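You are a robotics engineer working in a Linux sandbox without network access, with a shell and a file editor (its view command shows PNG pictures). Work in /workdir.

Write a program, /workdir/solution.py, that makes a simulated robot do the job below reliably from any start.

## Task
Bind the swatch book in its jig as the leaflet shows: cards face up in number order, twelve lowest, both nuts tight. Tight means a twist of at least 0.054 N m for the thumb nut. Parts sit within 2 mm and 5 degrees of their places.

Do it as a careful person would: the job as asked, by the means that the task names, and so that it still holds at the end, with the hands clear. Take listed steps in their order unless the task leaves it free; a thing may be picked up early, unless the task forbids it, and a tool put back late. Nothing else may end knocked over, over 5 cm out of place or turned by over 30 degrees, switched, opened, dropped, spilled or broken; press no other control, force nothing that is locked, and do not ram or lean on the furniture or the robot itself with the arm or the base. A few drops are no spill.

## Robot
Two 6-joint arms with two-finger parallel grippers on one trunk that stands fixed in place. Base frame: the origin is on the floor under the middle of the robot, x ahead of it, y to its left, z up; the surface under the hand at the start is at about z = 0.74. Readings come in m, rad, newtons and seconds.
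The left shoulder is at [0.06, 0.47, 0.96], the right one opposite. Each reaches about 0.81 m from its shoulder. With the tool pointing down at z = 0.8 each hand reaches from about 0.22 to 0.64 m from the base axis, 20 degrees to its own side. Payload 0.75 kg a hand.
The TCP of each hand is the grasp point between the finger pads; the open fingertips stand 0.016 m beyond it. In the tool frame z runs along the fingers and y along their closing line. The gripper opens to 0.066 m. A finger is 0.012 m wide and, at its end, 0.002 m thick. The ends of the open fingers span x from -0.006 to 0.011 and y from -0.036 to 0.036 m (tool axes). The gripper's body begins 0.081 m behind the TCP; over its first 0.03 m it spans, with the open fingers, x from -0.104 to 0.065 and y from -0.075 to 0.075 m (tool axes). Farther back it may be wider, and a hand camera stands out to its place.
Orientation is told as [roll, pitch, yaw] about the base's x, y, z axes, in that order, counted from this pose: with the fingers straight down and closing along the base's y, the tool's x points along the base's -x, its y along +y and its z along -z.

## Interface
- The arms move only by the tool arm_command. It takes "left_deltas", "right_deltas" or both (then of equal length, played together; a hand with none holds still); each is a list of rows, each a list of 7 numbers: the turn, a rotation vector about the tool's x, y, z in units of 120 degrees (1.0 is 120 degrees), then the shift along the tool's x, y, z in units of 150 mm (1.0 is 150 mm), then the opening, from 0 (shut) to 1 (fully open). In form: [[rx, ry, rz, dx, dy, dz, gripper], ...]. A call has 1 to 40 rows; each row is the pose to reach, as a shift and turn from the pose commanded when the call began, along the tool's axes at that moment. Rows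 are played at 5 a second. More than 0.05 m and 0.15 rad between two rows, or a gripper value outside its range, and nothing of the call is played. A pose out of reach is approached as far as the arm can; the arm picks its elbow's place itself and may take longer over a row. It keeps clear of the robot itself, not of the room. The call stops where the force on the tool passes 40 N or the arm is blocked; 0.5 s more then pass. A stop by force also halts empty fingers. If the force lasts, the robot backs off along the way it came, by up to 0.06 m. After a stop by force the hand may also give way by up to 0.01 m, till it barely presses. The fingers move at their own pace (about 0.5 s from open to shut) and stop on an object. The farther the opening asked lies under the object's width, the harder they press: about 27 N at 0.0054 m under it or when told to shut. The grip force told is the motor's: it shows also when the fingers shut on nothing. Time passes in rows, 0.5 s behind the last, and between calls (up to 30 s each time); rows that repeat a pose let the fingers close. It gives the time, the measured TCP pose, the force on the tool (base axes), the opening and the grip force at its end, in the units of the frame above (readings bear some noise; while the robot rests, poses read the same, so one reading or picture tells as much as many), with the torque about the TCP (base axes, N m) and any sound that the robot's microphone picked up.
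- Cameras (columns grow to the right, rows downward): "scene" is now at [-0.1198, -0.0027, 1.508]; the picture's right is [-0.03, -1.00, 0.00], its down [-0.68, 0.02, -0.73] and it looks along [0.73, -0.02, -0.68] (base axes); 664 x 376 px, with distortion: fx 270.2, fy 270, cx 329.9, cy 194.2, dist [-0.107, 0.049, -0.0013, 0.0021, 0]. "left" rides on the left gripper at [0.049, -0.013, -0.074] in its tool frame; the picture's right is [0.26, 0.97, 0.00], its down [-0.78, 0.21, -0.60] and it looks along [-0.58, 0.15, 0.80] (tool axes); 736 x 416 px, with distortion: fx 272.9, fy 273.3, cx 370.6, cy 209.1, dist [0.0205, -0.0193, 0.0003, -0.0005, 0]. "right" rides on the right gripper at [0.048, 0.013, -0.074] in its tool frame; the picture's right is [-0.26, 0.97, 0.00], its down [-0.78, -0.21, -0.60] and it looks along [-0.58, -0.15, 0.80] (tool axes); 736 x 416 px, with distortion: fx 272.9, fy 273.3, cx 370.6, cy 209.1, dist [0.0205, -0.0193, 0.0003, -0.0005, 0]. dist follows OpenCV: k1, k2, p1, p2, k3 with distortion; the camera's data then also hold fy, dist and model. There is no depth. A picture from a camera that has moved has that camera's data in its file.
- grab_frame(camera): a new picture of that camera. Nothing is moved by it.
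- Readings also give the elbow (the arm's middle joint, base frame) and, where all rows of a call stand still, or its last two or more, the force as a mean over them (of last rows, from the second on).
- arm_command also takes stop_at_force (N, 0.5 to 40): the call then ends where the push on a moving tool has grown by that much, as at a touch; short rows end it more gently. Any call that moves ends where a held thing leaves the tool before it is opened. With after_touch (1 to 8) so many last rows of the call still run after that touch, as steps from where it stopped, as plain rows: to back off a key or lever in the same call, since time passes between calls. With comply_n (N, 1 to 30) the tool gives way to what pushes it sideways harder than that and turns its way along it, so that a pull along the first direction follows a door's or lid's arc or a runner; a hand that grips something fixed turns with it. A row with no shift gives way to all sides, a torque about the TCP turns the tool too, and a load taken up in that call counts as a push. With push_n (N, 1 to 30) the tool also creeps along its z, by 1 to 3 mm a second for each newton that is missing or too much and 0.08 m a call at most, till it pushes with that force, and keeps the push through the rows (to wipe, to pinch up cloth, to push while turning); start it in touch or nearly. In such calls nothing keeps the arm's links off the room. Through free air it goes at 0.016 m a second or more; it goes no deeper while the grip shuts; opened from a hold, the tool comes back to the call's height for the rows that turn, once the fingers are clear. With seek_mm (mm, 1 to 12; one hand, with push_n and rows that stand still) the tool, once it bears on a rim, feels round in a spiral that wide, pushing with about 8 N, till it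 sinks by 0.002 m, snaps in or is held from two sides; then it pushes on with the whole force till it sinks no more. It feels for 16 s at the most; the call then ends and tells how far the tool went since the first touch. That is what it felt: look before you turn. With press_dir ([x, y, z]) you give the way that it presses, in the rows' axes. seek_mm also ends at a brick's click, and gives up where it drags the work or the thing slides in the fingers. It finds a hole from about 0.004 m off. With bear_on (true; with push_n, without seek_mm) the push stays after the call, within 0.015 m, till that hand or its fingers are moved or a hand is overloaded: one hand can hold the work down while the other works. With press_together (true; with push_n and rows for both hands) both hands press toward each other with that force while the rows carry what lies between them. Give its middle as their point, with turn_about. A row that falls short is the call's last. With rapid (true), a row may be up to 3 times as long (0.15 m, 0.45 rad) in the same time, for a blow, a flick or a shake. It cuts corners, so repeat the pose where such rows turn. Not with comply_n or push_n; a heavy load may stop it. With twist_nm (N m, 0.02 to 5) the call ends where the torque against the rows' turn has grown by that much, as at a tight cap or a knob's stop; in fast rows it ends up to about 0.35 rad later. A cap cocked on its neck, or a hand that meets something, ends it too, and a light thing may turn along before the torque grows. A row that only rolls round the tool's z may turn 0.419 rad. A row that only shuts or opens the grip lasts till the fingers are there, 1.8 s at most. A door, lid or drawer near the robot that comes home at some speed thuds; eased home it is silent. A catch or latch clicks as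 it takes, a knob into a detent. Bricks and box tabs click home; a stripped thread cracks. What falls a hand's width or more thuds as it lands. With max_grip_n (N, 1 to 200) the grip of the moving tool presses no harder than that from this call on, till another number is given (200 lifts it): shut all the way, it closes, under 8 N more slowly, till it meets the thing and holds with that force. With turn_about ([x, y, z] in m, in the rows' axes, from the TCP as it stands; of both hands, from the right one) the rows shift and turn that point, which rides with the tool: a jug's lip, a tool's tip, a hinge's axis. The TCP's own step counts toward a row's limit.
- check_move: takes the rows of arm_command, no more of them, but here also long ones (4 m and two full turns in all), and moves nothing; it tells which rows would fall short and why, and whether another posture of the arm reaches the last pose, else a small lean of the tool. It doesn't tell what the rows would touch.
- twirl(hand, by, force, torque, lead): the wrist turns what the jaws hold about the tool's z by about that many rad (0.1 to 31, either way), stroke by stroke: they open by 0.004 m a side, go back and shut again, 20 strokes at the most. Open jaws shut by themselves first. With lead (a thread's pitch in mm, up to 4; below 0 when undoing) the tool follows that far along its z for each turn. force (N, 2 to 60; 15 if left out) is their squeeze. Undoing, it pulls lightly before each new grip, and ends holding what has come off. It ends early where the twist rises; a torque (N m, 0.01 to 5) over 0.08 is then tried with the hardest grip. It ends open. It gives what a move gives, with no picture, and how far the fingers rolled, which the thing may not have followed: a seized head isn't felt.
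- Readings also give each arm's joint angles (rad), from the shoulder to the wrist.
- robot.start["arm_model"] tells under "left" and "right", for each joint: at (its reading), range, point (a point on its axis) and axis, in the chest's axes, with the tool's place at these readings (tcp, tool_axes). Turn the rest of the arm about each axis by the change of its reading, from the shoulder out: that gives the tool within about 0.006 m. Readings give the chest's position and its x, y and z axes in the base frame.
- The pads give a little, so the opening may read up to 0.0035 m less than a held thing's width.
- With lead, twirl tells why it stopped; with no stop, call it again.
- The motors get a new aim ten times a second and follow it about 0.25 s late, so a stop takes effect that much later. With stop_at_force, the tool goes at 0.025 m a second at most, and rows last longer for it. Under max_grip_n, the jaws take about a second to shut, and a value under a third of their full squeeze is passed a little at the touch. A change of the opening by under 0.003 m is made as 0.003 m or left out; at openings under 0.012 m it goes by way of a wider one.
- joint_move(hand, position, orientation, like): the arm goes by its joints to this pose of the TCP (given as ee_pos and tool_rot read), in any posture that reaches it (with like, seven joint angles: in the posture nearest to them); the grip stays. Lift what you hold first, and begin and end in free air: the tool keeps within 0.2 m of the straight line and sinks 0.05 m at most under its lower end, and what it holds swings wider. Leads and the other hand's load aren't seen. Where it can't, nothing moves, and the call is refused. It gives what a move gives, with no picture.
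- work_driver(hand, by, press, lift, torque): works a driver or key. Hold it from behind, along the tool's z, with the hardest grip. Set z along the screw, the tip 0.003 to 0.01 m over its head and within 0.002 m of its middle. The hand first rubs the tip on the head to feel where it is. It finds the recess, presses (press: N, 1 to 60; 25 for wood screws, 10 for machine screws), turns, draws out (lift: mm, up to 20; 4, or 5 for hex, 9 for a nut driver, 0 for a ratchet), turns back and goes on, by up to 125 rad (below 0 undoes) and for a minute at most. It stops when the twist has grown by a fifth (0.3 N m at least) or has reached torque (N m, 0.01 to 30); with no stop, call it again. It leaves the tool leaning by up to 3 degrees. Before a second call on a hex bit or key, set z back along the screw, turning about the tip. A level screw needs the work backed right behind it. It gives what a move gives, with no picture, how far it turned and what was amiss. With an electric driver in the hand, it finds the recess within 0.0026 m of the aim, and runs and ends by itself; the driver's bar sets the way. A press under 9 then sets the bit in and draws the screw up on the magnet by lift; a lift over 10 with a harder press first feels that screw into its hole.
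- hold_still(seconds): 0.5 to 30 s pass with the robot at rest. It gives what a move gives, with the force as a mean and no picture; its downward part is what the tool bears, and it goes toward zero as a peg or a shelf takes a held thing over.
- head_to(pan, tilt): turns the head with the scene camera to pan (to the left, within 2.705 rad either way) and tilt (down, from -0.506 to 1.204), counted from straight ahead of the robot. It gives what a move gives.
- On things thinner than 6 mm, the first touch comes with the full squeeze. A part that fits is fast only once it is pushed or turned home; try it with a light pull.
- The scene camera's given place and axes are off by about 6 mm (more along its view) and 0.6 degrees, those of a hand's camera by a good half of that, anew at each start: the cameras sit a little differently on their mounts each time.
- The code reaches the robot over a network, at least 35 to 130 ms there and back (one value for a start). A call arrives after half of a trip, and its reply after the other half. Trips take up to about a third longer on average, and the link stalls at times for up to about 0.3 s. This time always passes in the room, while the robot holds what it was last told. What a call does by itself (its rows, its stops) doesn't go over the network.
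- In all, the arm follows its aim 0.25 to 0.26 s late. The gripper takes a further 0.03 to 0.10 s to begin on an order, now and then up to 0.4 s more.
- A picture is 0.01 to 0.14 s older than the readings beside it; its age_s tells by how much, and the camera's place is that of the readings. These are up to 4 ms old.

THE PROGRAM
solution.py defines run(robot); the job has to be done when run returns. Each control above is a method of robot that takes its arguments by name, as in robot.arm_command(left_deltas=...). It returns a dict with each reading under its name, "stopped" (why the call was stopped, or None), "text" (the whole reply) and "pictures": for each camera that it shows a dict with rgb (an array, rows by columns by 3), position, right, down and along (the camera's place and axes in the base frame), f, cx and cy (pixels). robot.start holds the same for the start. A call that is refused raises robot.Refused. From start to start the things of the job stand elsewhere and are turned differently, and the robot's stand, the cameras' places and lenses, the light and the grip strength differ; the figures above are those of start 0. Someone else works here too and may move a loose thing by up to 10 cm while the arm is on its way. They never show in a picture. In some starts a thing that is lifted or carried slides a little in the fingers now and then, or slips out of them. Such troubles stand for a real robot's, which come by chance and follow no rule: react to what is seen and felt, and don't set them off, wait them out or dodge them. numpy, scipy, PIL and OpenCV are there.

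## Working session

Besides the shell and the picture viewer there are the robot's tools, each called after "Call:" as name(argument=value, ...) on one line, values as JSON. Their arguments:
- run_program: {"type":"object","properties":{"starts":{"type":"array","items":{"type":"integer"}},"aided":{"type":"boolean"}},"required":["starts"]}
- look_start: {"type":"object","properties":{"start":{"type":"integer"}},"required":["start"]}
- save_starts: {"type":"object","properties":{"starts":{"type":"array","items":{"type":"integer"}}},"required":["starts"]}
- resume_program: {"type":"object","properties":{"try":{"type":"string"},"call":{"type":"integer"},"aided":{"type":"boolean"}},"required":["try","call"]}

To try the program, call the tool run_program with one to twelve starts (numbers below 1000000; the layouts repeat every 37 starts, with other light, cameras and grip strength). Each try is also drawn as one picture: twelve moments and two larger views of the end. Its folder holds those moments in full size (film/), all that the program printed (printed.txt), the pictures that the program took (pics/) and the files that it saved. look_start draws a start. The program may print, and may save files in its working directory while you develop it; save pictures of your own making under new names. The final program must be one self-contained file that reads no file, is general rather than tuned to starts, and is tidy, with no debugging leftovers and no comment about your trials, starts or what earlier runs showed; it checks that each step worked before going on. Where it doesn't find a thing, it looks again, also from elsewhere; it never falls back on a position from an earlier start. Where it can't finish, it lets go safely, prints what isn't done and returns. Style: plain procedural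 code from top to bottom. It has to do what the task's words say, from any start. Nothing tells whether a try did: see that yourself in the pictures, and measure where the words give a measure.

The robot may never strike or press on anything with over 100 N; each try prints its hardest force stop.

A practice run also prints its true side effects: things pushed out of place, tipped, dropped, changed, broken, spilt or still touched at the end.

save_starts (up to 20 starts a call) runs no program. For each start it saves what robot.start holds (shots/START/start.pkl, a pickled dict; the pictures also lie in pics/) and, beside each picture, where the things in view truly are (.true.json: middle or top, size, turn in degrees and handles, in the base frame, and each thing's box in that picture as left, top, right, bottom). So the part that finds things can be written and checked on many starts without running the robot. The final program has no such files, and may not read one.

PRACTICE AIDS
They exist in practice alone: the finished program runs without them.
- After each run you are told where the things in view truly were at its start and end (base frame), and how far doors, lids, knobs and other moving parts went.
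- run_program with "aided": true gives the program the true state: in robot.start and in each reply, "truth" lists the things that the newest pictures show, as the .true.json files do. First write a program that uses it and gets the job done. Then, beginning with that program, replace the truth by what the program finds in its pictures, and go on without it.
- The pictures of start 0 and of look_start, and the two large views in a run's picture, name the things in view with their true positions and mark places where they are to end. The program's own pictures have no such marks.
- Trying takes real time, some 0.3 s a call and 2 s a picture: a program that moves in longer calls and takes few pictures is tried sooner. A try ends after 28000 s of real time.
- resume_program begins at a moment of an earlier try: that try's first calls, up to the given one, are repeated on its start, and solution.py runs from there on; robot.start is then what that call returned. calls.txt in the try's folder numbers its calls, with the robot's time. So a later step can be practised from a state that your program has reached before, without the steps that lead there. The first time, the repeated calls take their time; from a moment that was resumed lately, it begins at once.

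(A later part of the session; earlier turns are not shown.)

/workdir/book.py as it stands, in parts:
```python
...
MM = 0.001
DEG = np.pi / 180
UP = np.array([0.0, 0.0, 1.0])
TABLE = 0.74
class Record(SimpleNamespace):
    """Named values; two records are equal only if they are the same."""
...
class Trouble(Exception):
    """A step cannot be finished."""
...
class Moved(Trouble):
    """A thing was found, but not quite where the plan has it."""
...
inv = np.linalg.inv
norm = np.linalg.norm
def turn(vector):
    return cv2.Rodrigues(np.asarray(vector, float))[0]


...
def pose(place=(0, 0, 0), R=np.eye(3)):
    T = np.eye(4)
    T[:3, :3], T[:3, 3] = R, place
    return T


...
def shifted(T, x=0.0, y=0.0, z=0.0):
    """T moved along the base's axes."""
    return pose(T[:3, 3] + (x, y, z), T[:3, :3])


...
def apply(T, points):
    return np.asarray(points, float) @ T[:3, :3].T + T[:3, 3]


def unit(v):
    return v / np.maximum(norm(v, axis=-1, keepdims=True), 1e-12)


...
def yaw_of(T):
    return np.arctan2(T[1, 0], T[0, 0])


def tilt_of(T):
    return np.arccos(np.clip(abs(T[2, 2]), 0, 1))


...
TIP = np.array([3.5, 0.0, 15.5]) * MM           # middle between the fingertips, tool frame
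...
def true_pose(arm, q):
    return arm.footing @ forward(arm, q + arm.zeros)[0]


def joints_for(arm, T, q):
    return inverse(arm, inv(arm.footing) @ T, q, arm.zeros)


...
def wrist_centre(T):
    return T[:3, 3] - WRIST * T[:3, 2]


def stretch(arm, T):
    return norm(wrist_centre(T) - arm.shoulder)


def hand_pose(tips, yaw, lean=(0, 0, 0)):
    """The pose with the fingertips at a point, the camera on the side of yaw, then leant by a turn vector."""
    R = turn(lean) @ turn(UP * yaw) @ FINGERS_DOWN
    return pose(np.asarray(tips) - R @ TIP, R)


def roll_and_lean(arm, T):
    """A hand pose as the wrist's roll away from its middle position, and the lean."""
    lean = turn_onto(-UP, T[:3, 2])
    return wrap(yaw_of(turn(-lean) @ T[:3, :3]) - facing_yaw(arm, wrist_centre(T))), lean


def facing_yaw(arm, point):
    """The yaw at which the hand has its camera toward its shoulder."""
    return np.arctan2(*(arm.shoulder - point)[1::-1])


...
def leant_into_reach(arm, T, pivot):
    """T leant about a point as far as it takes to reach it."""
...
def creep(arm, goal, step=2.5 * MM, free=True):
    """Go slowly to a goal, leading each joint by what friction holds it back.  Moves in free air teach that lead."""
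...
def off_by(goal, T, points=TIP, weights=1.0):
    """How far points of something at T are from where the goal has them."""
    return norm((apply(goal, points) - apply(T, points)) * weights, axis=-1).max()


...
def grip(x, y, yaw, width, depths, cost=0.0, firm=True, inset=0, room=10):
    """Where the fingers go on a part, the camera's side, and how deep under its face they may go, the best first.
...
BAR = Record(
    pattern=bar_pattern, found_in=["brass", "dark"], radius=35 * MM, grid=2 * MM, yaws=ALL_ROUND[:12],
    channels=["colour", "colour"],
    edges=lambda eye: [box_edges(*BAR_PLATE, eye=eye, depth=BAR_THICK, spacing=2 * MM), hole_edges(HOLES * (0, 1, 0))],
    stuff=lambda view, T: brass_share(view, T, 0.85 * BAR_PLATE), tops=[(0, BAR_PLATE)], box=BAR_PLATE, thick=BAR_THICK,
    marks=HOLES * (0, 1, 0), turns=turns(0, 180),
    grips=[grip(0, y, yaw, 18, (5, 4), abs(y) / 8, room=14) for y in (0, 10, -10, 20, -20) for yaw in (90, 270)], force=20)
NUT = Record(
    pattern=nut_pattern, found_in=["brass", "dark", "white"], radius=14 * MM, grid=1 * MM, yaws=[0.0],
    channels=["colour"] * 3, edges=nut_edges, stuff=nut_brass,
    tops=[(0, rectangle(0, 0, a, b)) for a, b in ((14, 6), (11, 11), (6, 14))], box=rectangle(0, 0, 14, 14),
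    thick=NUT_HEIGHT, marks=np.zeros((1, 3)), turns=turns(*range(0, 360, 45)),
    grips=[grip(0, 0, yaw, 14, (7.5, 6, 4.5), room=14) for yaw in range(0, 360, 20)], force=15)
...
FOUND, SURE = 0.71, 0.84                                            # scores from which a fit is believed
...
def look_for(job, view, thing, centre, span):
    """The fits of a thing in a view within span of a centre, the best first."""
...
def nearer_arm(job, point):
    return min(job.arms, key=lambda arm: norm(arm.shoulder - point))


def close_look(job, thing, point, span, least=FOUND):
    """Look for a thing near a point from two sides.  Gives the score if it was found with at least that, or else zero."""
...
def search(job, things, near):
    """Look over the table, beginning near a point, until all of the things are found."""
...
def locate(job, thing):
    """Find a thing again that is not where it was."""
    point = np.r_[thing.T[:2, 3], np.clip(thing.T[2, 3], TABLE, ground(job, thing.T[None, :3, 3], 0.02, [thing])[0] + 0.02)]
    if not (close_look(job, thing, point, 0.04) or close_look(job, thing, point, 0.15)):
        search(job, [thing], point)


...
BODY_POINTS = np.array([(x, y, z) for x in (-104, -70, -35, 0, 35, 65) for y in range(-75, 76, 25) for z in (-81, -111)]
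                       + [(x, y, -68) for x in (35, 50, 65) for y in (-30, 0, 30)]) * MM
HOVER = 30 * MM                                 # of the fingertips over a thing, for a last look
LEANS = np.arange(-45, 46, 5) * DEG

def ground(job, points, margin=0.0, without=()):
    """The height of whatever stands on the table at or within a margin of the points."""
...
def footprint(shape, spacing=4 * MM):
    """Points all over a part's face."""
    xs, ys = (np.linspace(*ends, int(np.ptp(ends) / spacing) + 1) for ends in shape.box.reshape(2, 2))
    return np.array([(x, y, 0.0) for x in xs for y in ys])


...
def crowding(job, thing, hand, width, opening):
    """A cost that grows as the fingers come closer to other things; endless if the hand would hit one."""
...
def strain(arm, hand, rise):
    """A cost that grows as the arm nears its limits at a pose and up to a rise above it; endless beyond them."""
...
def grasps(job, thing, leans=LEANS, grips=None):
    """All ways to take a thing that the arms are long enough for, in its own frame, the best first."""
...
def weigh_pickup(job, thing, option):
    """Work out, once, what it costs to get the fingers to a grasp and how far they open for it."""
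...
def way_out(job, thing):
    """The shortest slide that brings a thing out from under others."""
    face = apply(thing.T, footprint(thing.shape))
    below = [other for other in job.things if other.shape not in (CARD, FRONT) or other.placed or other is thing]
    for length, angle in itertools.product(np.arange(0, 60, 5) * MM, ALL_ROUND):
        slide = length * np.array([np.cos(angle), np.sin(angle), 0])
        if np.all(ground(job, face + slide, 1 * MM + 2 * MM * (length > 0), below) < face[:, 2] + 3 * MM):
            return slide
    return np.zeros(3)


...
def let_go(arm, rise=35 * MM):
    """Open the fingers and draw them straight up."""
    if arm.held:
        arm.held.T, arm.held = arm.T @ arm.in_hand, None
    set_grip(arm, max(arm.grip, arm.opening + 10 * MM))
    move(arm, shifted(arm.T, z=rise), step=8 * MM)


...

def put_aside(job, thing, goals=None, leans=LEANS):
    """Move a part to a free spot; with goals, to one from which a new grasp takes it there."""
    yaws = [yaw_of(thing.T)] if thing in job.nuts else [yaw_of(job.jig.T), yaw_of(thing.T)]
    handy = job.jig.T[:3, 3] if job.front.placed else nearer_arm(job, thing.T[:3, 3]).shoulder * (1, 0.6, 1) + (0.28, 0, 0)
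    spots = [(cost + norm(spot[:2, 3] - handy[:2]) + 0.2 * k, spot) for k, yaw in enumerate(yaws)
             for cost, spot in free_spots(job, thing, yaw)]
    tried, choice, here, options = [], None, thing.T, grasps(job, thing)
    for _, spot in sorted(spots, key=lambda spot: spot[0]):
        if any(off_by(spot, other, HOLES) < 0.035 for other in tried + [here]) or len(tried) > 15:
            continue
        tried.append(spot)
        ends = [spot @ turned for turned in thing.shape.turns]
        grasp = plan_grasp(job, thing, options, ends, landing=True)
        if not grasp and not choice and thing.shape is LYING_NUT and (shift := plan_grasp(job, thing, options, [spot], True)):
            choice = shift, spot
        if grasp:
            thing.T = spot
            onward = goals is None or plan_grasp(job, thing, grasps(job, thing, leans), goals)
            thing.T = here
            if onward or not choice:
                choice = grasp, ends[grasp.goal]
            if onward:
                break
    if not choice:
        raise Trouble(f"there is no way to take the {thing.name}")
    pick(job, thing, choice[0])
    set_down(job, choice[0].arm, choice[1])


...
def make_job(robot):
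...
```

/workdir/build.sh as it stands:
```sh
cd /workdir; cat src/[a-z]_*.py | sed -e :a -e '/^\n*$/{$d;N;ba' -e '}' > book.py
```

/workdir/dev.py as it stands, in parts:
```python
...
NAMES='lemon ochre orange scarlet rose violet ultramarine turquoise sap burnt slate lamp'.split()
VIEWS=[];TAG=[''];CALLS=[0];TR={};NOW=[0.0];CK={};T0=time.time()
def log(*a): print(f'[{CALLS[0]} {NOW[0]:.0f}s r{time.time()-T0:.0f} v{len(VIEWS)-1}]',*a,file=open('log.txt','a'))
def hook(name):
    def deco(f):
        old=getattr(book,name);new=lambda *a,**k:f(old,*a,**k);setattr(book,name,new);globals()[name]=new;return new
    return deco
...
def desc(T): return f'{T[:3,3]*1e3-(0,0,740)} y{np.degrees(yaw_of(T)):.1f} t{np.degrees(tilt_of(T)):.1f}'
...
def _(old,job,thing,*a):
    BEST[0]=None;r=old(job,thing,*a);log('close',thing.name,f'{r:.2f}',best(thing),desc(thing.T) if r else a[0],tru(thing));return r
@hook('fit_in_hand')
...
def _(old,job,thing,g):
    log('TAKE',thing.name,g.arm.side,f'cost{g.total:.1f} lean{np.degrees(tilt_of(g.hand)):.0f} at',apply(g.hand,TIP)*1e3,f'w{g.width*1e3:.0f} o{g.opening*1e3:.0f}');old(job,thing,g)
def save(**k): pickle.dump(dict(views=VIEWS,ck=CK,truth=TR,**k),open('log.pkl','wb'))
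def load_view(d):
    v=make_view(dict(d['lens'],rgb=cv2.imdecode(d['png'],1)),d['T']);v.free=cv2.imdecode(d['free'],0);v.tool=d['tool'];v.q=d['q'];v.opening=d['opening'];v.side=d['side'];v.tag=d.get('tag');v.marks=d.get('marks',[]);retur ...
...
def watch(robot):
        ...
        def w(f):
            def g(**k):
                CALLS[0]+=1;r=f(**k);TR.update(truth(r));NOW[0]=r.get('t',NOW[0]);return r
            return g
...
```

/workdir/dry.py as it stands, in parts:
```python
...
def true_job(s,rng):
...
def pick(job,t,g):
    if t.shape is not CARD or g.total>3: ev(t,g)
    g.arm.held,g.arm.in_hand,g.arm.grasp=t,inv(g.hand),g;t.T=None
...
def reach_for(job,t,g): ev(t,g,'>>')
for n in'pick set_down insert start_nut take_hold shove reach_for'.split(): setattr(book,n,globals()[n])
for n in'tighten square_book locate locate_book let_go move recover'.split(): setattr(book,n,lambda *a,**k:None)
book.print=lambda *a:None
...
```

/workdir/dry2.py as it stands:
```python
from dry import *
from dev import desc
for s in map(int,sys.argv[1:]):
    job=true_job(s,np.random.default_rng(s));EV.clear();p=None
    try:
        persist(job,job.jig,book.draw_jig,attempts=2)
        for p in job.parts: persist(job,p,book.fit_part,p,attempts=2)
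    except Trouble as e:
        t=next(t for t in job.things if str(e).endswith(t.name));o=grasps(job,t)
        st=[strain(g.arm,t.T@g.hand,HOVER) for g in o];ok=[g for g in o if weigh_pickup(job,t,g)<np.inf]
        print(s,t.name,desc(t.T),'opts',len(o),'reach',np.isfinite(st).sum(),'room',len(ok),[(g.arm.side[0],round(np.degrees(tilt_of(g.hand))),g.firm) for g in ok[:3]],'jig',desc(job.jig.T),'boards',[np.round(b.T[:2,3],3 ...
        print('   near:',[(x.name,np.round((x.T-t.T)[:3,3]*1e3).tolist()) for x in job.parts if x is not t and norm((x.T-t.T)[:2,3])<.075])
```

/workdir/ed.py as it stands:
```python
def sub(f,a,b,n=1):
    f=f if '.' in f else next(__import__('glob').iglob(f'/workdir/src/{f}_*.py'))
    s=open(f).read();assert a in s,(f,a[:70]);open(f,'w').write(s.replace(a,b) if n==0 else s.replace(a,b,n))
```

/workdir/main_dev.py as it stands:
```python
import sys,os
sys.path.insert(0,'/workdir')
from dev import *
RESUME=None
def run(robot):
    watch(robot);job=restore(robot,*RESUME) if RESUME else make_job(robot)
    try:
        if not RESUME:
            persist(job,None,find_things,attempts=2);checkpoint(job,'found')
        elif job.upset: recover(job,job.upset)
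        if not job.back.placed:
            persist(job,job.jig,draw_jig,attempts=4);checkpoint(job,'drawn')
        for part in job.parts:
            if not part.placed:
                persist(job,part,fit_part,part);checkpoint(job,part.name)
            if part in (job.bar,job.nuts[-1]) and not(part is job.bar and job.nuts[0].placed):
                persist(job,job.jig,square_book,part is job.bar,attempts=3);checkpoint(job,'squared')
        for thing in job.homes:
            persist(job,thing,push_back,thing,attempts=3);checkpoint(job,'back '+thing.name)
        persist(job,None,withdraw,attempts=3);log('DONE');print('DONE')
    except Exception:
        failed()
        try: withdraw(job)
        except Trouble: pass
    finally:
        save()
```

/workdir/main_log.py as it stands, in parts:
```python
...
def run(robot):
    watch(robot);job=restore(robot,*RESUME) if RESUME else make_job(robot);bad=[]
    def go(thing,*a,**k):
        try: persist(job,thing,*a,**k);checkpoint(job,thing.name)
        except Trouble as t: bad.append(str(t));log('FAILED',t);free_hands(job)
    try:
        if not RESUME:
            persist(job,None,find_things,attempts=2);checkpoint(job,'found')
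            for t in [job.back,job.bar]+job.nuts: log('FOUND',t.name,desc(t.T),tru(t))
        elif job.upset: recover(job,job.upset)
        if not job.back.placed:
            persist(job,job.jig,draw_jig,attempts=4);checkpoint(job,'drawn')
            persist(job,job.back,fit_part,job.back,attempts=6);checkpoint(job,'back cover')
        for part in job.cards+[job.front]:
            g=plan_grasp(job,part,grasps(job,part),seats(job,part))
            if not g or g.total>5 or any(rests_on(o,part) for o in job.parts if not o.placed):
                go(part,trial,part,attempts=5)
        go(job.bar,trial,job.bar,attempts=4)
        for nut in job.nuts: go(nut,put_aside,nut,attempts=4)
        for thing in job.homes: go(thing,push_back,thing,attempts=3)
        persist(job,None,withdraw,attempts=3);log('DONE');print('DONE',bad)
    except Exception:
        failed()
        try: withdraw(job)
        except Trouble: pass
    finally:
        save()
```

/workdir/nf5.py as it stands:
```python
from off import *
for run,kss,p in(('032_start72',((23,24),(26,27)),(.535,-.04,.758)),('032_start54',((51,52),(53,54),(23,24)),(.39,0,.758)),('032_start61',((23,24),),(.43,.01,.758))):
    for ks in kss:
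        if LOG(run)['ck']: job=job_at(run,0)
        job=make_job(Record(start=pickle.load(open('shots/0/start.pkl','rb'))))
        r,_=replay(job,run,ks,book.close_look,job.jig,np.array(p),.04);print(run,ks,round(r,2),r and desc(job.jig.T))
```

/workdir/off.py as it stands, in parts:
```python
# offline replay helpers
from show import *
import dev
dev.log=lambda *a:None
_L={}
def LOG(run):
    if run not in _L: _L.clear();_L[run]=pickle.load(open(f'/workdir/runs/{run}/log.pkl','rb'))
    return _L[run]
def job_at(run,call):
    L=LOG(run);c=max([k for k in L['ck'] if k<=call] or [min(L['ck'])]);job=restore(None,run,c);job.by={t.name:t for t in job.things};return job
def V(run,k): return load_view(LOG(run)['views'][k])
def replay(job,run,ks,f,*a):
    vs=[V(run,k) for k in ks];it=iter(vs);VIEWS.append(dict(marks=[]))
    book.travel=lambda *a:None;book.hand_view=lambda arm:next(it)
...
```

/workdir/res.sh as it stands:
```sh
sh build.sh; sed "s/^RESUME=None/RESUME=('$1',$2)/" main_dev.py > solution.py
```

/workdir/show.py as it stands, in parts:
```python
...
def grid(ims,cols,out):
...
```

```bash
cd /workdir; python - <<'E'
from ed import sub
sub('c','''    counts = np.reshape([f.count for f in found], (-1, kinds)).sum(0)
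    support = np.sort(((good @ kind + 1 + 3 * close) / (kind.sum(0) + 2 + 2 * close))[counts > 0])[kinds // 3]
    return Record(T=T, seen=len(good) / counts.sum(), support=(support + good.mean()) / 2 if close else support,''','''    support = np.sort((good @ kind + 1 + 3 * close) / (kind.sum(0) + 2 + 2 * close))[kinds // 3]
    return Record(T=T, seen=len(good) / sum(f.count for f in found), support=(support + good.mean()) / 2 if close else support,''')
sub('f','''def close_look(job, thing, point, span, least=FOUND):
    """Look for a thing near a point from two sides.  Gives the score if it was found with at least that, or else zero."""
    arm, views, fits = nearer_arm(job, point), [], []
''','''def close_look(job, thing, near, span, least=FOUND):
    """Look for a thing near a pose from two sides.  Gives the score if it was found with at least that, or else zero.

    The jig is looked at from the side of its stripe.
    """
    point, views, fits = near[:3, 3], [], []
    arm = nearer_arm(job, apply(near, (0.3, 0, 0)) if thing is job.jig else point)
''')
sub('f','close_look(job, thing, fit.T[:3, 3], 0.03,','close_look(job, thing, fit.T, 0.03,')
sub('f','''    point = np.r_[thing.T[:2, 3], np.clip(thing.T[2, 3], TABLE, ground(job, thing.T[None, :3, 3], 0.02, [thing])[0] + 0.02)]
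    if not (close_look(job, thing, point, 0.04) or close_look(job, thing, point, 0.15)):
        search(job, [thing], point)''','''    height = np.clip(thing.T[2, 3], TABLE, ground(job, thing.T[None, :3, 3], 0.02, [thing])[0] + 0.02)
    near = shifted(thing.T, z=height - thing.T[2, 3])
    if not (close_look(job, thing, near, 0.04) or close_look(job, thing, near, 0.15)):
        search(job, [thing], near[:3, 3])''')
sub('f','close_look(job, top, before[:3, 3], 0.04) or close_look(job, top, before[:3, 3], 0.15)','close_look(job, top, before, 0.04) or close_look(job, top, before, 0.15)')
E
sed -i 's/desc(thing.T) if r else a\[0\]/desc(thing.T) if r else a[0][:3,3]/' dev.py; sed -i 's/np.array(p),.04/pose(p),.04/' nf5.py; sed -i "s/locate locate_book let_go/locate locate_book locate_board let_go/" dry.py
sh build.sh; python nf5.py; python - <<'E'
from off import *
job=make_job(Record(start=pickle.load(open('shots/0/start.pkl','rb'))))
for k in (22,23,26,27,28,31,34,35,36):
    v=V('032_start72',k);f=look_for(job,v,job.jig,v.T[:3,3]+(.08,0,0),.25)[:2];print(k,v.side,v.T[:2,3],[(round(x.score,2),desc(x.T)) for x in f])
E
(python dry.py $(seq 0 18) > /tmp/d1.txt 2>&1 &  python dry.py $(seq 19 36) > /tmp/d2.txt 2>&1; wait); cat /tmp/d1.txt /tmp/d2.txt | cut -c1-200
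```

```text
032_start72 (23, 24) 0.0 0.0
032_start72 (26, 27) 0.0 0.0
032_start54 (51, 52) 0.88 [397.6   18.22  17.91] y91.0 t0.2
032_start54 (53, 54) 0.99 [397.78  18.09  17.62] y91.1 t0.1
032_start54 (23, 24) 0.96 [397.42  19.03  17.5 ] y91.2 t0.3
032_start61 (23, 24) 0.99 [427.61   9.95  18.32] y90.2 t0.3
22 right [ 0.46 -0.16] [(np.float64(0.5), '[534.94 -41.78  17.95] y90.0 t0.2'), (np.float64(0.5), '[ 527.97 -226.75   18.01] y-0.2 t0.0')]
23 right [ 0.35 -0.16] [(np.float64(0.5), '[ 390.17 -251.24   17.99] y-90.0 t0.0'), (np.float64(0.5), '[536.28 -41.52  17.94] y89.9 t0.1')]
26 left [0.47 0.16] [(np.float64(0.5), '[535.66 -41.55  18.12] y-90.1 t0.0'), (np.float64(0.5), '[535.67 -28.98  18.07] y90.0 t0.0')]
27 right [ 0.53 -0.18] [(np.float64(0.49), '[535.17 -33.9   18.02] y90.0 t0.0'), (np.float64(0.35), '[535.17 -33.9   18.02] y-90.0 t0.0')]
28 left [0.35 0.17] [(np.float64(0.83), '[536.43 -41.63  18.  ] y90.1 t0.1'), (np.float64(0.5), '[536.48 -41.9   17.92] y-90.0 t0.1')]
31 left [0.53 0.19] [(np.float64(0.89), '[536.19 -41.77  18.05] y90.0 t0.1'), (np.float64(0.5), '[536.17 -41.89  18.06] y-90.0 t0.1')]
34 right [ 0.22 -0.18] [(np.float64(0.5), '[ 522.48 -192.6    17.84] y-90.1 t0.2'), (np.float64(0.47), '[247.6    0.27  17.99] y90.1 t0.0')]
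35 left [0.22 0.18] [(np.float64(0.85), '[537.25 -41.25  17.98] y89.9 t0.2'), (np.float64(0.5), '[537.3  -41.41  17.91] y-90.1 t0.2')]
36 right [ 0.47 -0.34] [(np.float64(0.5), '[ 472.31 -375.42   17.98] y-89.8 t0.0'), (np.float64(0.5), '[ 587.91 -367.47   17.79] y0.9 t0.3')]
0 5s ~spiR >jigR-75 bacR(4) ~firR 4L(3) froR spiR firR ~secR secR >>jigR79
1 9s >jigL-80 ~bacR bacR(5) ~spiR 2R(3) froR(4) ~spiR(6) spiL firL ~secR secL >>jigL84
2 17s >jigL-45 ~bacR bacR(3) ~secR ~spiR froR(5) spiR(7) ~firR ~firL firL ~secR ~secL secL >>jigL49
3 7s ~spiR >jigR-55 bacR ~firR froR spiR firR ~secR(6) secL >>jigR59
4 7s ~bacR bacR(4) froR spiR(6) ~firR firL ~secR secL(4)
5 18s >jigL-45 ~bacR bacR(3) froR(3) spiR(7) ~firR ~firL firL ~secR ~secL secL >>jigL49
6 4s >jigL-80 bacR(5) ~secR ~firR 2R(3) froR(4) spiL(7) ~firR firL ~secR secL >>jigL84
7 11s >jigR-105 ~bacR bacR froR spiR firR ~secR(4) secL >>jigR109
8 4s ~spiR ~firR >jigR-100 bacR froR spiR firR secR >>jigR104
9 4s ~firR bacR(5) ~secR froR spiR(5) ~firR firL ~secR secL(4)
10 17s >jigL(4)-95 ~bacR(4) bacR(3) 4L(3) ~spiR ~firR >rigR-78 froR spiR(7) ~firR ~firL firL ~secR ~secL secL >>jigL99 >rigR78
11 8s >jigL-80 ~bacR(3) bacR(5) 2R(3) froR(3) ~spiR(6) spiL ~firR firL secL >>jigL84
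12 11s ~firR >jigR-125 ~bacR(10) bacR ~spiL >lefL-48 4L(3) >rigR-58 froR spiL(3) firR secR >>jigR129 >lefL48 >rigR58
13 8s >jigR-105 ~bacR bacR froR spiR firR ~secL secL >>jigR109
14 5s >jigR-125 bacR(7) >lefL-38 ~secR 4L(4) froR(4) spiR ~firR firR secR >>jigR129 >lefL38
15 5s >jigR-55 bacR froR spiR firR ~secR(4) secL >>jigR59
16 18s >jigL(4)-95 ~bacR(4) bacR(3) ~firR 4L(3) ~spiR(4) ~secR >rigR-58 froR spiR(7) ~firR ~firL firL ~secR ~secL secL >>jigL99 >rigR58
17 8s bacR >lefL18 ~firR >lefL18 ~secR froR ~spiR(5) spiL ~firR firL ~secR secL >lefL-36
18 11s >jigL-45 bacR(3) ~spiR ~firR froR spiR(7) ~firR ~firL firL ~secR ~secL secL >>jigL49
19 5s bacR ~spiR >lefL28 froR spiR firR secR >lefL-28
20 6s >jigL-30 ~bacR bacR(5) 2R(3) froR(3) spiL ~firR firL ~secR secL >>jigL34
21 20s >jigL(4)-95 ~bacR(11) bacR(3) >lefL-38 ~spiR(3) ~firR >rigR-68 froR spiR(7) ~firR ~firL firL ~secR ~secL secL >>jigL99 >lefL38 >rigR68
22 10s >jigR-25 ~bacR bacR ~spiR ~firR froR spiR firR secR >>jigR29
23 9s ~spiR >jigR-105 bacR 4L(4) froR spiR firR ~secR(4) secL >>jigR109
24 4s bacR(4) ~firR froR spiR(6) ~firR firL ~secR secL(4)
25 15s >jigL(4)-95 bacR(7) >lefL-58 ~spiR >rigR-78 froR spiR(7) ~firR ~firL firL ~secR ~secL secL >>jigL99 >lefL58 >rigR78
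26 11s >jigL-45 bacR(3) ~spiR ~secR froR spiR(7) ~firL firL ~secR ~secL secL >>jigL49
27 3s >jigL-30 bacR(7) 2R(3) froR(3) spiL ~firR firL ~secR(5) secL >>jigL34
28 3s bacR(4) froR spiL ~firR firL ~secR secL(4)
29 9s >jigR-155 bacR(5) >lefL-58 froR(6) spiR(4) firR ~secR(4) secL >>jigR159 >lefL58
30 3s bacR(4) froR spiL ~firR firL ~secR secL(4)
31 8s >jigR-155 bacR(7) 4L(4) froR(5) spiR(5) ~firR firR ~secR(4) secL >>jigR159
32 8s >jigR-155 bacR(7) 11L(4) ~spiR ~secR >lefL-78 >rigR-68 froR spiR firR ~secR secL >>jigR159 >lefL78 >rigR68
33 5s >jigR-25 bacR ~spiR ~secR ~firR froR spiR firR secR >>jigR29
34 8s >jigL-80 bacR(5) ~spiR 2R(3) froR(3) ~spiR(6) spiL ~firR firL ~secR(4) secL >>jigL84
35 8s >jigR-155 ~bacR(5) bacR >lefL-48 froR(6) spiR FAIL there is no way to take the first nut
36 12s >jigL-80 ~secR ~bacR bacR(5) 2R(3) froR(4) FAIL there is no way to take the spine bar
```

```bash
cd /workdir; python dry2.py 36 35; python - <<'E'
import json,pickle,cv2,numpy as np
from show import *
for s in (36,10,21,24,31,35):
  tr={}
  for c in('left','right','scene'): tr.update({t['name'].split()[0]:t for t in json.load(open(f'shots/{s}/pics/000_{c}.true.json'))['things']})
  print(s,{k:v for k,v in tr['spine'].items() if k in('centre','yaw','tilt')},tr['front']['centre'],tr['binding']['centre'])
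L=pickle.load(open('runs/009_start36/log.pkl','rb'))
grid([load_view(L['views'][k]).rgb.astype(np.uint8) for k in(32,33)],2,'pics/m.png')
E
```

```text
36 spine bar [618. -57.   7.] y-96.0 t0.0 opts 12 reach 0 room 0 [] jig [405.  60.  18.] y90.0 t0.0 boards [[0.488, 0.364], [0.47, -0.215]]
   near: []
35 first nut [ 711.4 -118.4   10. ] y0.0 t0.0 opts 3 reach 0 room 0 [] jig [380. -40.  18.] y90.0 t0.0 boards [[0.474, 0.251], [0.52, -0.315]]
   near: []
36 {'centre': [0.618, -0.057, 0.745], 'yaw': 84.0, 'tilt': 23} [0.593, -0.14, 0.755] [0.485, 0.06, 0.757]
10 {'centre': [0.36, -0.247, 0.747], 'yaw': -39.0, 'tilt': 12} [0.652, -0.177, 0.755] [0.535, 0.01, 0.757]
21 {'centre': [0.465, -0.163, 0.757], 'yaw': -137.0, 'tilt': 20} [0.663, -0.211, 0.755] [0.535, 0.01, 0.757]
24 {'centre': [0.572, -0.093, 0.745], 'yaw': 167.0, 'tilt': 7} [0.547, -0.189, 0.755] [0.435, 0.01, 0.757]
31 {'centre': [0.347, -0.303, 0.747], 'yaw': 146.0, 'tilt': 13} [0.643, -0.255, 0.755] [0.535, -0.04, 0.757]
35 {'centre': [0.366, -0.466, 0.748], 'yaw': 163.0, 'tilt': 11} [0.643, -0.24, 0.755] [0.535, -0.04, 0.757]
```

View /workdir/pics/m.png

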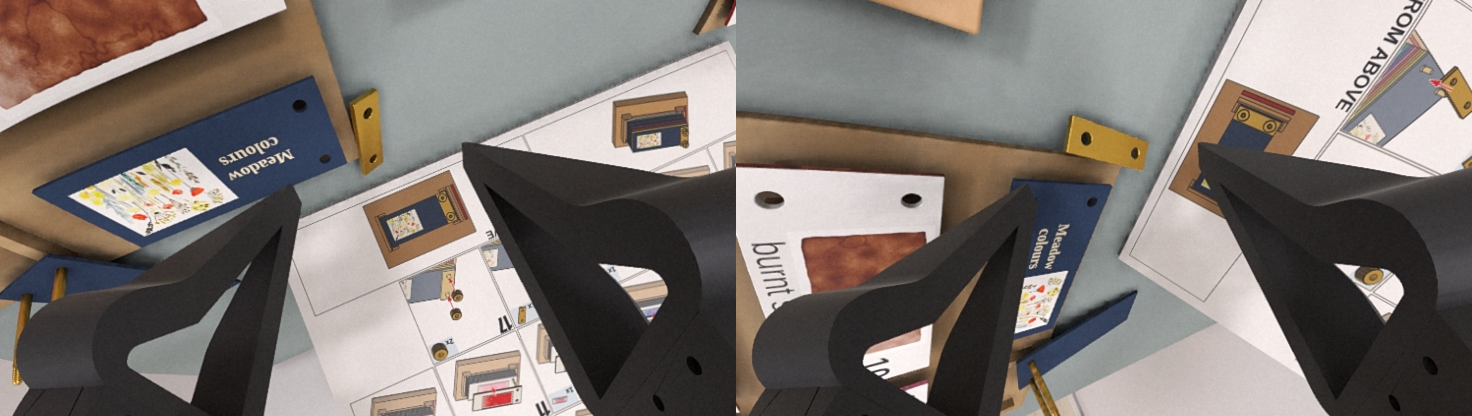

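```bash
cd /workdir; cat > b36.py <<'E'
from dry import *
from dev import desc
job=true_job(36,np.random.default_rng(36));job.front.T=None;job.jig.T=shifted(job.jig.T,x=-.08);job.back.T=None
arm=job.arms[1];print('limits',arm.limits/DEG)
def why(arm,hand,rise):
    far=max(stretch(arm,hand),stretch(arm,shifted(hand,z=rise)));rolled=roll_and_lean(arm,hand)[0]
    away,sense=wrist_centre(hand)-arm.shoulder,np.sign(arm.axes[0,2])
    q=joints_for(arm,hand,np.r_[sense*np.arctan2(away[1],away[0]),arm.home[1:3],0,arm.home[4],-sense*rolled])
    return f'far{far:.3f} roll{rolled/DEG:.0f} off{off_by(hand,true_pose(arm,q))*1e3:.1f} q{np.round(q/DEG)}'
job.bar.T[2,3]=TABLE+.004
for g in grasps(job,job.bar):
    h=job.bar.T@g.hand;print(g.arm.side,round(tilt_of(g.hand)/DEG),apply(g.hand,TIP)*1e3,why(g.arm,h,.036),crowding(job,job.bar,h,g.width,g.opening))
for r in(.66,.68,.70,.72,.74):
  for lean in(30,35,40,45,50):
    for cam in(0,180):
        d=unit(np.array([.558,.413,0]));p=arm.shoulder*(1,1,0)+d*r+UP*(TABLE+.003);h=hand_pose(p,facing_yaw(arm,p)+cam*DEG*.9,np.cross(d,UP)*lean*DEG)
        if strain(arm,h,.036)<np.inf: print(r,lean,cam,why(arm,h,.036),apply(h,BODY_POINTS)[:,2].min()-TABLE)
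E
python b36.py
```

```text
limits [[-175.  175.]
 [-104.   70.]
 [   2.  178.]
 [-175.  175.]
 [-105.  126.]
 [-175.  175.]]
right 45 [  0.   -10.    -1.68] far0.587 roll126 off23.8 q[  47.   69.   40.  -48.   50. -100.] inf
right 45 [  0.   -10.    -1.68] far0.590 roll-53 off28.5 q[ 47.  69.  38. -47.  50.  78.] inf
right 40 [  0.   -20.    -1.98] far0.588 roll127 off13.6 q[  47.   69.   39.  -41.   52. -106.] inf
right 40 [  0.   -20.    -1.98] far0.591 roll-53 off21.3 q[ 47.  69.  37. -40.  53.  72.] inf
right 45 [  0.   -10.    -0.68] far0.587 roll126 off22.3 q[  47.   69.   40.  -48.   50. -101.] inf
right 45 [  0.   -10.    -0.68] far0.590 roll-53 off27.0 q[ 47.  69.  38. -47.  50.  78.] inf
right 40 [  0.   -20.    -0.98] far0.588 roll127 off12.1 q[  47.   69.   39.  -41.   52. -106.] inf
right 40 [  0.   -20.    -0.98] far0.591 roll-53 off19.8 q[ 47.  69.  37. -40.  53.  72.] inf
right 45 [  0.   -20.    -1.68] far0.582 roll126 off0.7 q[ 48.  69.  44. -50.  49. -98.] inf
right 45 [  0.   -20.    -1.68] far0.584 roll-54 off4.3 q[ 48.  69.  42. -49.  50.  80.] inf
right 45 [  0.   -20.    -0.68] far0.581 roll126 off0.0 q[ 48.  69.  44. -50.  49. -98.] inf
right 45 [  0.   -20.    -0.68] far0.584 roll-54 off2.7 q[ 48.  69.  42. -49.  50.  80.] inf
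0.66 30 0 far0.556 roll0 off0.0 q[37. 59. 58. -0. 33. -0.] 0.04456312121600059
0.66 30 180 far0.550 roll162 off0.0 q[  37.   58.   61.   -0.   32. -162.] 0.023864026425273188
0.66 35 0 far0.541 roll0 off0.0 q[37. 56. 65. -0. 24. -0.] 0.03612424486254151
0.66 35 180 far0.535 roll162 off0.0 q[  37.   56.   67.   -0.   22. -162.] 0.010113169499586516
0.66 40 0 far0.526 roll0 off0.0 q[37. 55. 70. -0. 15. -0.] 0.027433273004712544
0.66 40 180 far0.522 roll162 off0.0 q[  37.   55.   72.   -0.   13. -162.] -0.0036918229410412007
0.68 30 0 far0.576 roll0 off0.0 q[37. 64. 47. -0. 39. -0.] 0.04456312121600059
0.68 30 180 far0.570 roll162 off0.0 q[  37.   62.   51.   -0.   37. -162.] 0.023864026425273188
0.68 35 0 far0.561 roll0 off0.0 q[37. 61. 56. -0. 29. -0.] 0.03612424486254151
0.68 35 180 far0.555 roll162 off0.0 q[  37.   60.   58.   -0.   27. -162.] 0.010113169499586516
0.68 40 0 far0.546 roll0 off0.0 q[37. 59. 62. -0. 19. -0.] 0.027433273004712544
0.68 40 180 far0.542 roll162 off0.0 q[  37.   58.   64.   -0.   17. -162.] -0.0036918229410412007
0.7 35 0 far0.581 roll0 off0.0 q[37. 66. 44. -0. 34. -0.] 0.03612424486254151
0.7 35 180 far0.575 roll162 off0.0 q[  37.   65.   48.   -0.   32. -162.] 0.010113169499586516
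0.7 40 0 far0.566 roll0 off0.0 q[37. 63. 53. -0. 24. -0.] 0.027433273004712544
0.7 40 180 far0.562 roll162 off0.0 q[  37.   63.   55.   -0.   22. -162.] -0.0036918229410412007
0.7 45 0 far0.554 roll0 off0.0 q[37. 62. 59. -0. 14. -0.] 0.01855634918610405
0.7 45 180 far0.549 roll162 off0.0 q[  37.   61.   61.   -0.   13. -162.] -0.01744588656845436
0.72 40 180 far0.581 roll162 off0.0 q[  37.   68.   44.   -0.   28. -162.] -0.0036918229410412007
0.72 45 0 far0.573 roll0 off0.0 q[37. 66. 49. -0. 20. -0.] 0.01855634918610405
0.72 45 180 far0.569 roll162 off0.0 q[  37.   66.   51.   -0.   18. -162.] -0.01744588656845436
```

```bash
cd /workdir; python - <<'E'
from ed import sub
sub('h','''def put_aside(job, thing, goals=None, leans=LEANS):''','''def rake(job, thing):
    """Press the shut fingertips on a small part that lies too far off to be gripped, and draw it toward the robot."""
    arm = nearer_arm(job, thing.T[:3, 3])
    point = min(apply(thing.T, thing.shape.marks), key=lambda point: norm(point - arm.shoulder))
    hand = leant_into_reach(arm, hand_pose(point + UP * 2 * MM, facing_yaw(arm, point)), point)
    reach_for(job, thing, Record(arm=arm, hand=inv(thing.T) @ hand, opening=0.0, rise=6 * MM))
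    creep(arm, shifted(arm.T, z=-3 * MM), free=False)
    creep(arm, shifted(arm.T, x=-0.08, z=-3 * MM), 4 * MM, free=False)
    let_go(arm)
    thing.T = shifted(thing.T, x=-0.06)
    locate(job, thing)


def put_aside(job, thing, goals=None, leans=LEANS):''')
sub('h','''    if not choice:
        raise Trouble(f"there is no way to take the {thing.name}")
    pick(''','''    if not choice and thing.shape in (BAR, NUT) and here[0, 3] > 0.5:
        rake(job, thing)
        raise Moved(f"the {thing.name} has been drawn nearer")
    if not choice:
        raise Trouble(f"there is no way to take the {thing.name}")
    pick(''')
sub('g','LEANS = np.arange(-45, 46, 5) * DEG','LEANS = np.arange(-50, 51, 5) * DEG')
s=open('dev.py').read()
s=s.replace("f'cost{g.total:.1f} lean","f'cost{getattr(g,\"total\",0):.1f} lean").replace("w{g.width*1e3:.0f}","w{getattr(g,\"width\",0)*1e3:.0f}")
s=s.replace("                CALLS[0]+=1;r=f(**k)","                if CALLS[0]>CAP[0] or time.time()-T0>CAP[1]: raise RuntimeError('cap')\n                CALLS[0]+=1;r=f(**k)").replace("VIEWS=[];","CAP=[2300,5400];VIEWS=[];")
s+='''@hook('locate_board')
def _(old,job,b):
    was=b.T;old(job,b);log('BOARD',b.name,(b.T-was)[:2,3]*1e3,f'{(yaw_of(b.T)-yaw_of(was))/DEG:.1f}')
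@hook('survey')
def _(old,arms):
    r=old(arms);a,b=({s.card for s in arm.sightings} for arm in arms);log('SURVEY',len(r),'common',len(a&b));return r
'''
open('dev.py','w').write(s)
for f in('main_dev.py','main_log.py'):
    s=open(f).read().replace("except Trouble: pass","except Exception: pass")
    if f=='main_log.py': s=s.replace("bad=[]\n","bad=[];CAP[:]=800,1300\n")
    open(f,'w').write(s)
E
sh build.sh; cat > b36.py <<'E'
from dry import *
job=true_job(36,np.random.default_rng(36));job.front.T=None;job.jig.T=shifted(job.jig.T,x=-.08);job.back.T=job.jig.T@pose(UP*.013);job.back.placed=True
T=job.bar.T
for dx in(0,-.04,-.06,-.08,-.12):
    job.bar.T=pose(T[:3,3]+(dx,0.004,0),turn((-23*DEG,0,0))@T[:3,:3]);o=grasps(job,job.bar);ok=[g for g in o if weigh_pickup(job,job.bar,g)<np.inf]
    print(dx,len(o),sum(strain(g.arm,job.bar.T@g.hand,.036)<99 for g in o),[(g.arm.side,round(tilt_of(g.hand)/DEG),round(g.effort+g.cost,1)) for g in ok[:3]])
E
python b36.py
```

```text
0 0 0 []
-0.04 54 12 []
-0.06 97 51 []
-0.08 140 100 []
-0.12 238 197 []
```

```bash
cd /workdir; python - <<'E'
from ed import sub
sub('h','''    creep(arm, shifted(arm.T, z=-3 * MM), free=False)
    creep(arm, shifted(arm.T, x=-0.08, z=-3 * MM), 4 * MM, free=False)
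    let_go(arm)
    thing.T = shifted(thing.T, x=-0.06)
''','''    face = apply(thing.T, footprint(thing.shape))
    way = min(([-0.08, y, 0] for y in (0, 0.035, -0.035)), key=lambda way: ground(job, face + way, 5 * MM, [thing]).max())
    creep(arm, shifted(arm.T, z=-3 * MM), free=False)
    creep(arm, shifted(arm.T, *way[:2], -6 * MM), 4 * MM, free=False)
    let_go(arm)
    thing.T = shifted(thing.T, *0.8 * np.array(way))
''')
sub('d','grip(0, y, yaw, 18, (5, 4), abs(y) / 8, room=14)','grip(0, y, yaw, 18, (5, 4, 2.5), abs(y) / 8, room=14)')
E
sh build.sh; python b36.py; cp main_dev.py solution.py
```

```text
0 0 0 []
-0.04 81 20 []
-0.06 147 79 []
-0.08 211 153 []
-0.12 357 298 []
```

Call:
run_program(starts=[39,51], aided=true)

```text
start 39: the program ran to its end; ended at 1628 s after 1128 calls; force stops 0; side effects: none; picture: runs/033_start39/film.png
truly, at the start (base frame, m): binding jig middle [0.485, 0.01, 0.757], turned -90.0 degrees; back cover middle [0.627, -0.383, 0.777], turned 33.0 degrees; lemon yellow swatch card middle [0.487, 0.229, 0.755], turned -91.0 degrees; ochre swatch card middle [0.446, -0.169, 0.755], turned -89.0 degrees; orange swatch card middle [0.327, 0.383, 0.755], turned -91.0 degrees; scarlet swatch card middle [0.569, 0.227, 0.755], turned -91.0 degrees; rose swatch card middle [0.53, -0.318, 0.755], turned -89.0 degrees; violet swatch card middle [0.409, 0.381, 0.755], turned -91.0 degrees; ultramarine swatch card middle [0.448, -0.319, 0.755], turned -89.0 degrees; turquoise swatch card middle [0.491, 0.379, 0.755], turned -91.0 degrees; sap green swatch card middle [0.323, 0.233, 0.755], turned -91.0 degrees; burnt sienna swatch card middle [0.528, -0.168, 0.755], turned -89.0 degrees; slate grey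 swatch card middle [0.573, 0.377, 0.755], turned -91.0 degrees; lamp black swatch card middle [0.405, 0.231, 0.755], turned -91.0 degrees; front cover middle [0.61, -0.167, 0.755], turned -89.0 degrees; spine bar middle [0.427, -0.377, 0.759], turned 38.0 degrees
truly, at the end (base frame, m): binding jig middle [0.484, 0.025, 0.757], turned -85.0 degrees; back cover middle [0.484, 0.025, 0.795], turned -86.0 degrees; lemon yellow swatch card middle [0.483, 0.024, 0.804], turned -86.0 degrees; ochre swatch card middle [0.483, 0.024, 0.801], turned -86.0 degrees; orange swatch card middle [0.483, 0.024, 0.798], turned -86.0 degrees; scarlet swatch card middle [0.483, 0.024, 0.795], turned -86.0 degrees; rose swatch card middle [0.483, 0.024, 0.793], turned -86.0 degrees; violet swatch card middle [0.483, 0.024, 0.79], turned -86.0 degrees; ultramarine swatch card middle [0.483, 0.024, 0.787], turned -86.0 degrees; turquoise swatch card middle [0.483, 0.024, 0.784], turned -86.0 degrees; sap green swatch card middle [0.483, 0.024, 0.781], turned -86.0 degrees; burnt sienna swatch card middle [0.483, 0.024, 0.778], turned -86.0 degrees; slate grey swatch card middle [0.483, 0.024, 0.775], turned -86.0 degrees; lamp black swatch card middle [0.484, 0.025, 0.772], turned -86.0 degrees; front cover middle [0.483, 0.024, 0.807], turned -86.0 degrees; spine bar middle [0.48, 0.078, 0.811], turned 94.0 degrees
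the card 2 is not where it was; trying again
there is no way to take the book; trying again
there is no way to take the book; trying again
DONE

start 51: the program ran to its end; ended at 1315 s after 817 calls; force stops 0; side effects: none; picture: runs/033_start51/film.png
truly, at the start (base frame, m): binding jig middle [0.535, -0.09, 0.757], turned -90.0 degrees; back cover middle [0.708, -0.481, 0.775], turned -139.0 degrees; lemon yellow swatch card middle [0.571, 0.132, 0.755], turned -89.0 degrees; ochre swatch card middle [0.479, -0.29, 0.755], turned -90.0 degrees; orange swatch card middle [0.406, 0.28, 0.755], turned -89.0 degrees; scarlet swatch card middle [0.653, 0.133, 0.755], turned -89.0 degrees; rose swatch card middle [0.561, -0.44, 0.755], turned -90.0 degrees; violet swatch card middle [0.488, 0.281, 0.755], turned -89.0 degrees; ultramarine swatch card middle [0.479, -0.44, 0.755], turned -90.0 degrees; turquoise swatch card middle [0.57, 0.282, 0.755], turned -89.0 degrees; sap green swatch card middle [0.407, 0.13, 0.755], turned -89.0 degrees; burnt sienna swatch card middle [0.561, -0.29, 0.755], turned -90.0 degrees; slate grey swatch card middle [0.652, 0.283, 0.755], turned -89.0 degrees; lamp black swatch card middle [0.489, 0.131, 0.755], turned -89.0 degrees; front cover middle [0.643, -0.29, 0.755], turned -90.0 degrees; spine bar middle [0.44, -0.474, 0.748], turned 177.0 degrees
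truly, at the end (base frame, m): binding jig middle [0.418, -0.089, 0.757], turned -91.0 degrees; back cover middle [0.418, -0.088, 0.795], turned -91.0 degrees; lemon yellow swatch card middle [0.418, -0.088, 0.804], turned -90.0 degrees; ochre swatch card middle [0.419, -0.088, 0.801], turned -89.0 degrees; orange swatch card middle [0.42, -0.088, 0.798], turned -89.0 degrees; scarlet swatch card middle [0.42, -0.088, 0.795], turned -89.0 degrees; rose swatch card middle [0.421, -0.088, 0.793], turned -89.0 degrees; violet swatch card middle [0.42, -0.088, 0.79], turned -89.0 degrees; ultramarine swatch card middle [0.42, -0.088, 0.787], turned -89.0 degrees; turquoise swatch card middle [0.419, -0.089, 0.784], turned -90.0 degrees; sap green swatch card middle [0.419, -0.089, 0.781], turned -90.0 degrees; burnt sienna swatch card middle [0.419, -0.089, 0.778], turned -90.0 degrees; slate grey swatch card middle [0.419, -0.089, 0.775], turned -90.0 degrees; lamp black swatch card middle [0.418, -0.088, 0.772], turned -91.0 degrees; front cover middle [0.42, -0.088, 0.807], turned -89.0 degrees; spine bar middle [0.435, -0.465, 0.748], turned 172.0 degrees
the fingers have missed the spine bar; trying again
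the fingers have missed the spine bar; trying again
the fingers have missed the spine bar; trying again
the fingers have missed the spine bar; trying again
the fingers have missed the spine bar; trying again
the fingers have missed the spine bar; trying again
the fingers have missed the spine bar; trying again
the fingers have missed the spine bar; trying again
the fingers have missed the spine bar; trying again
book.Trouble: the fingers have missed the spine bar
```

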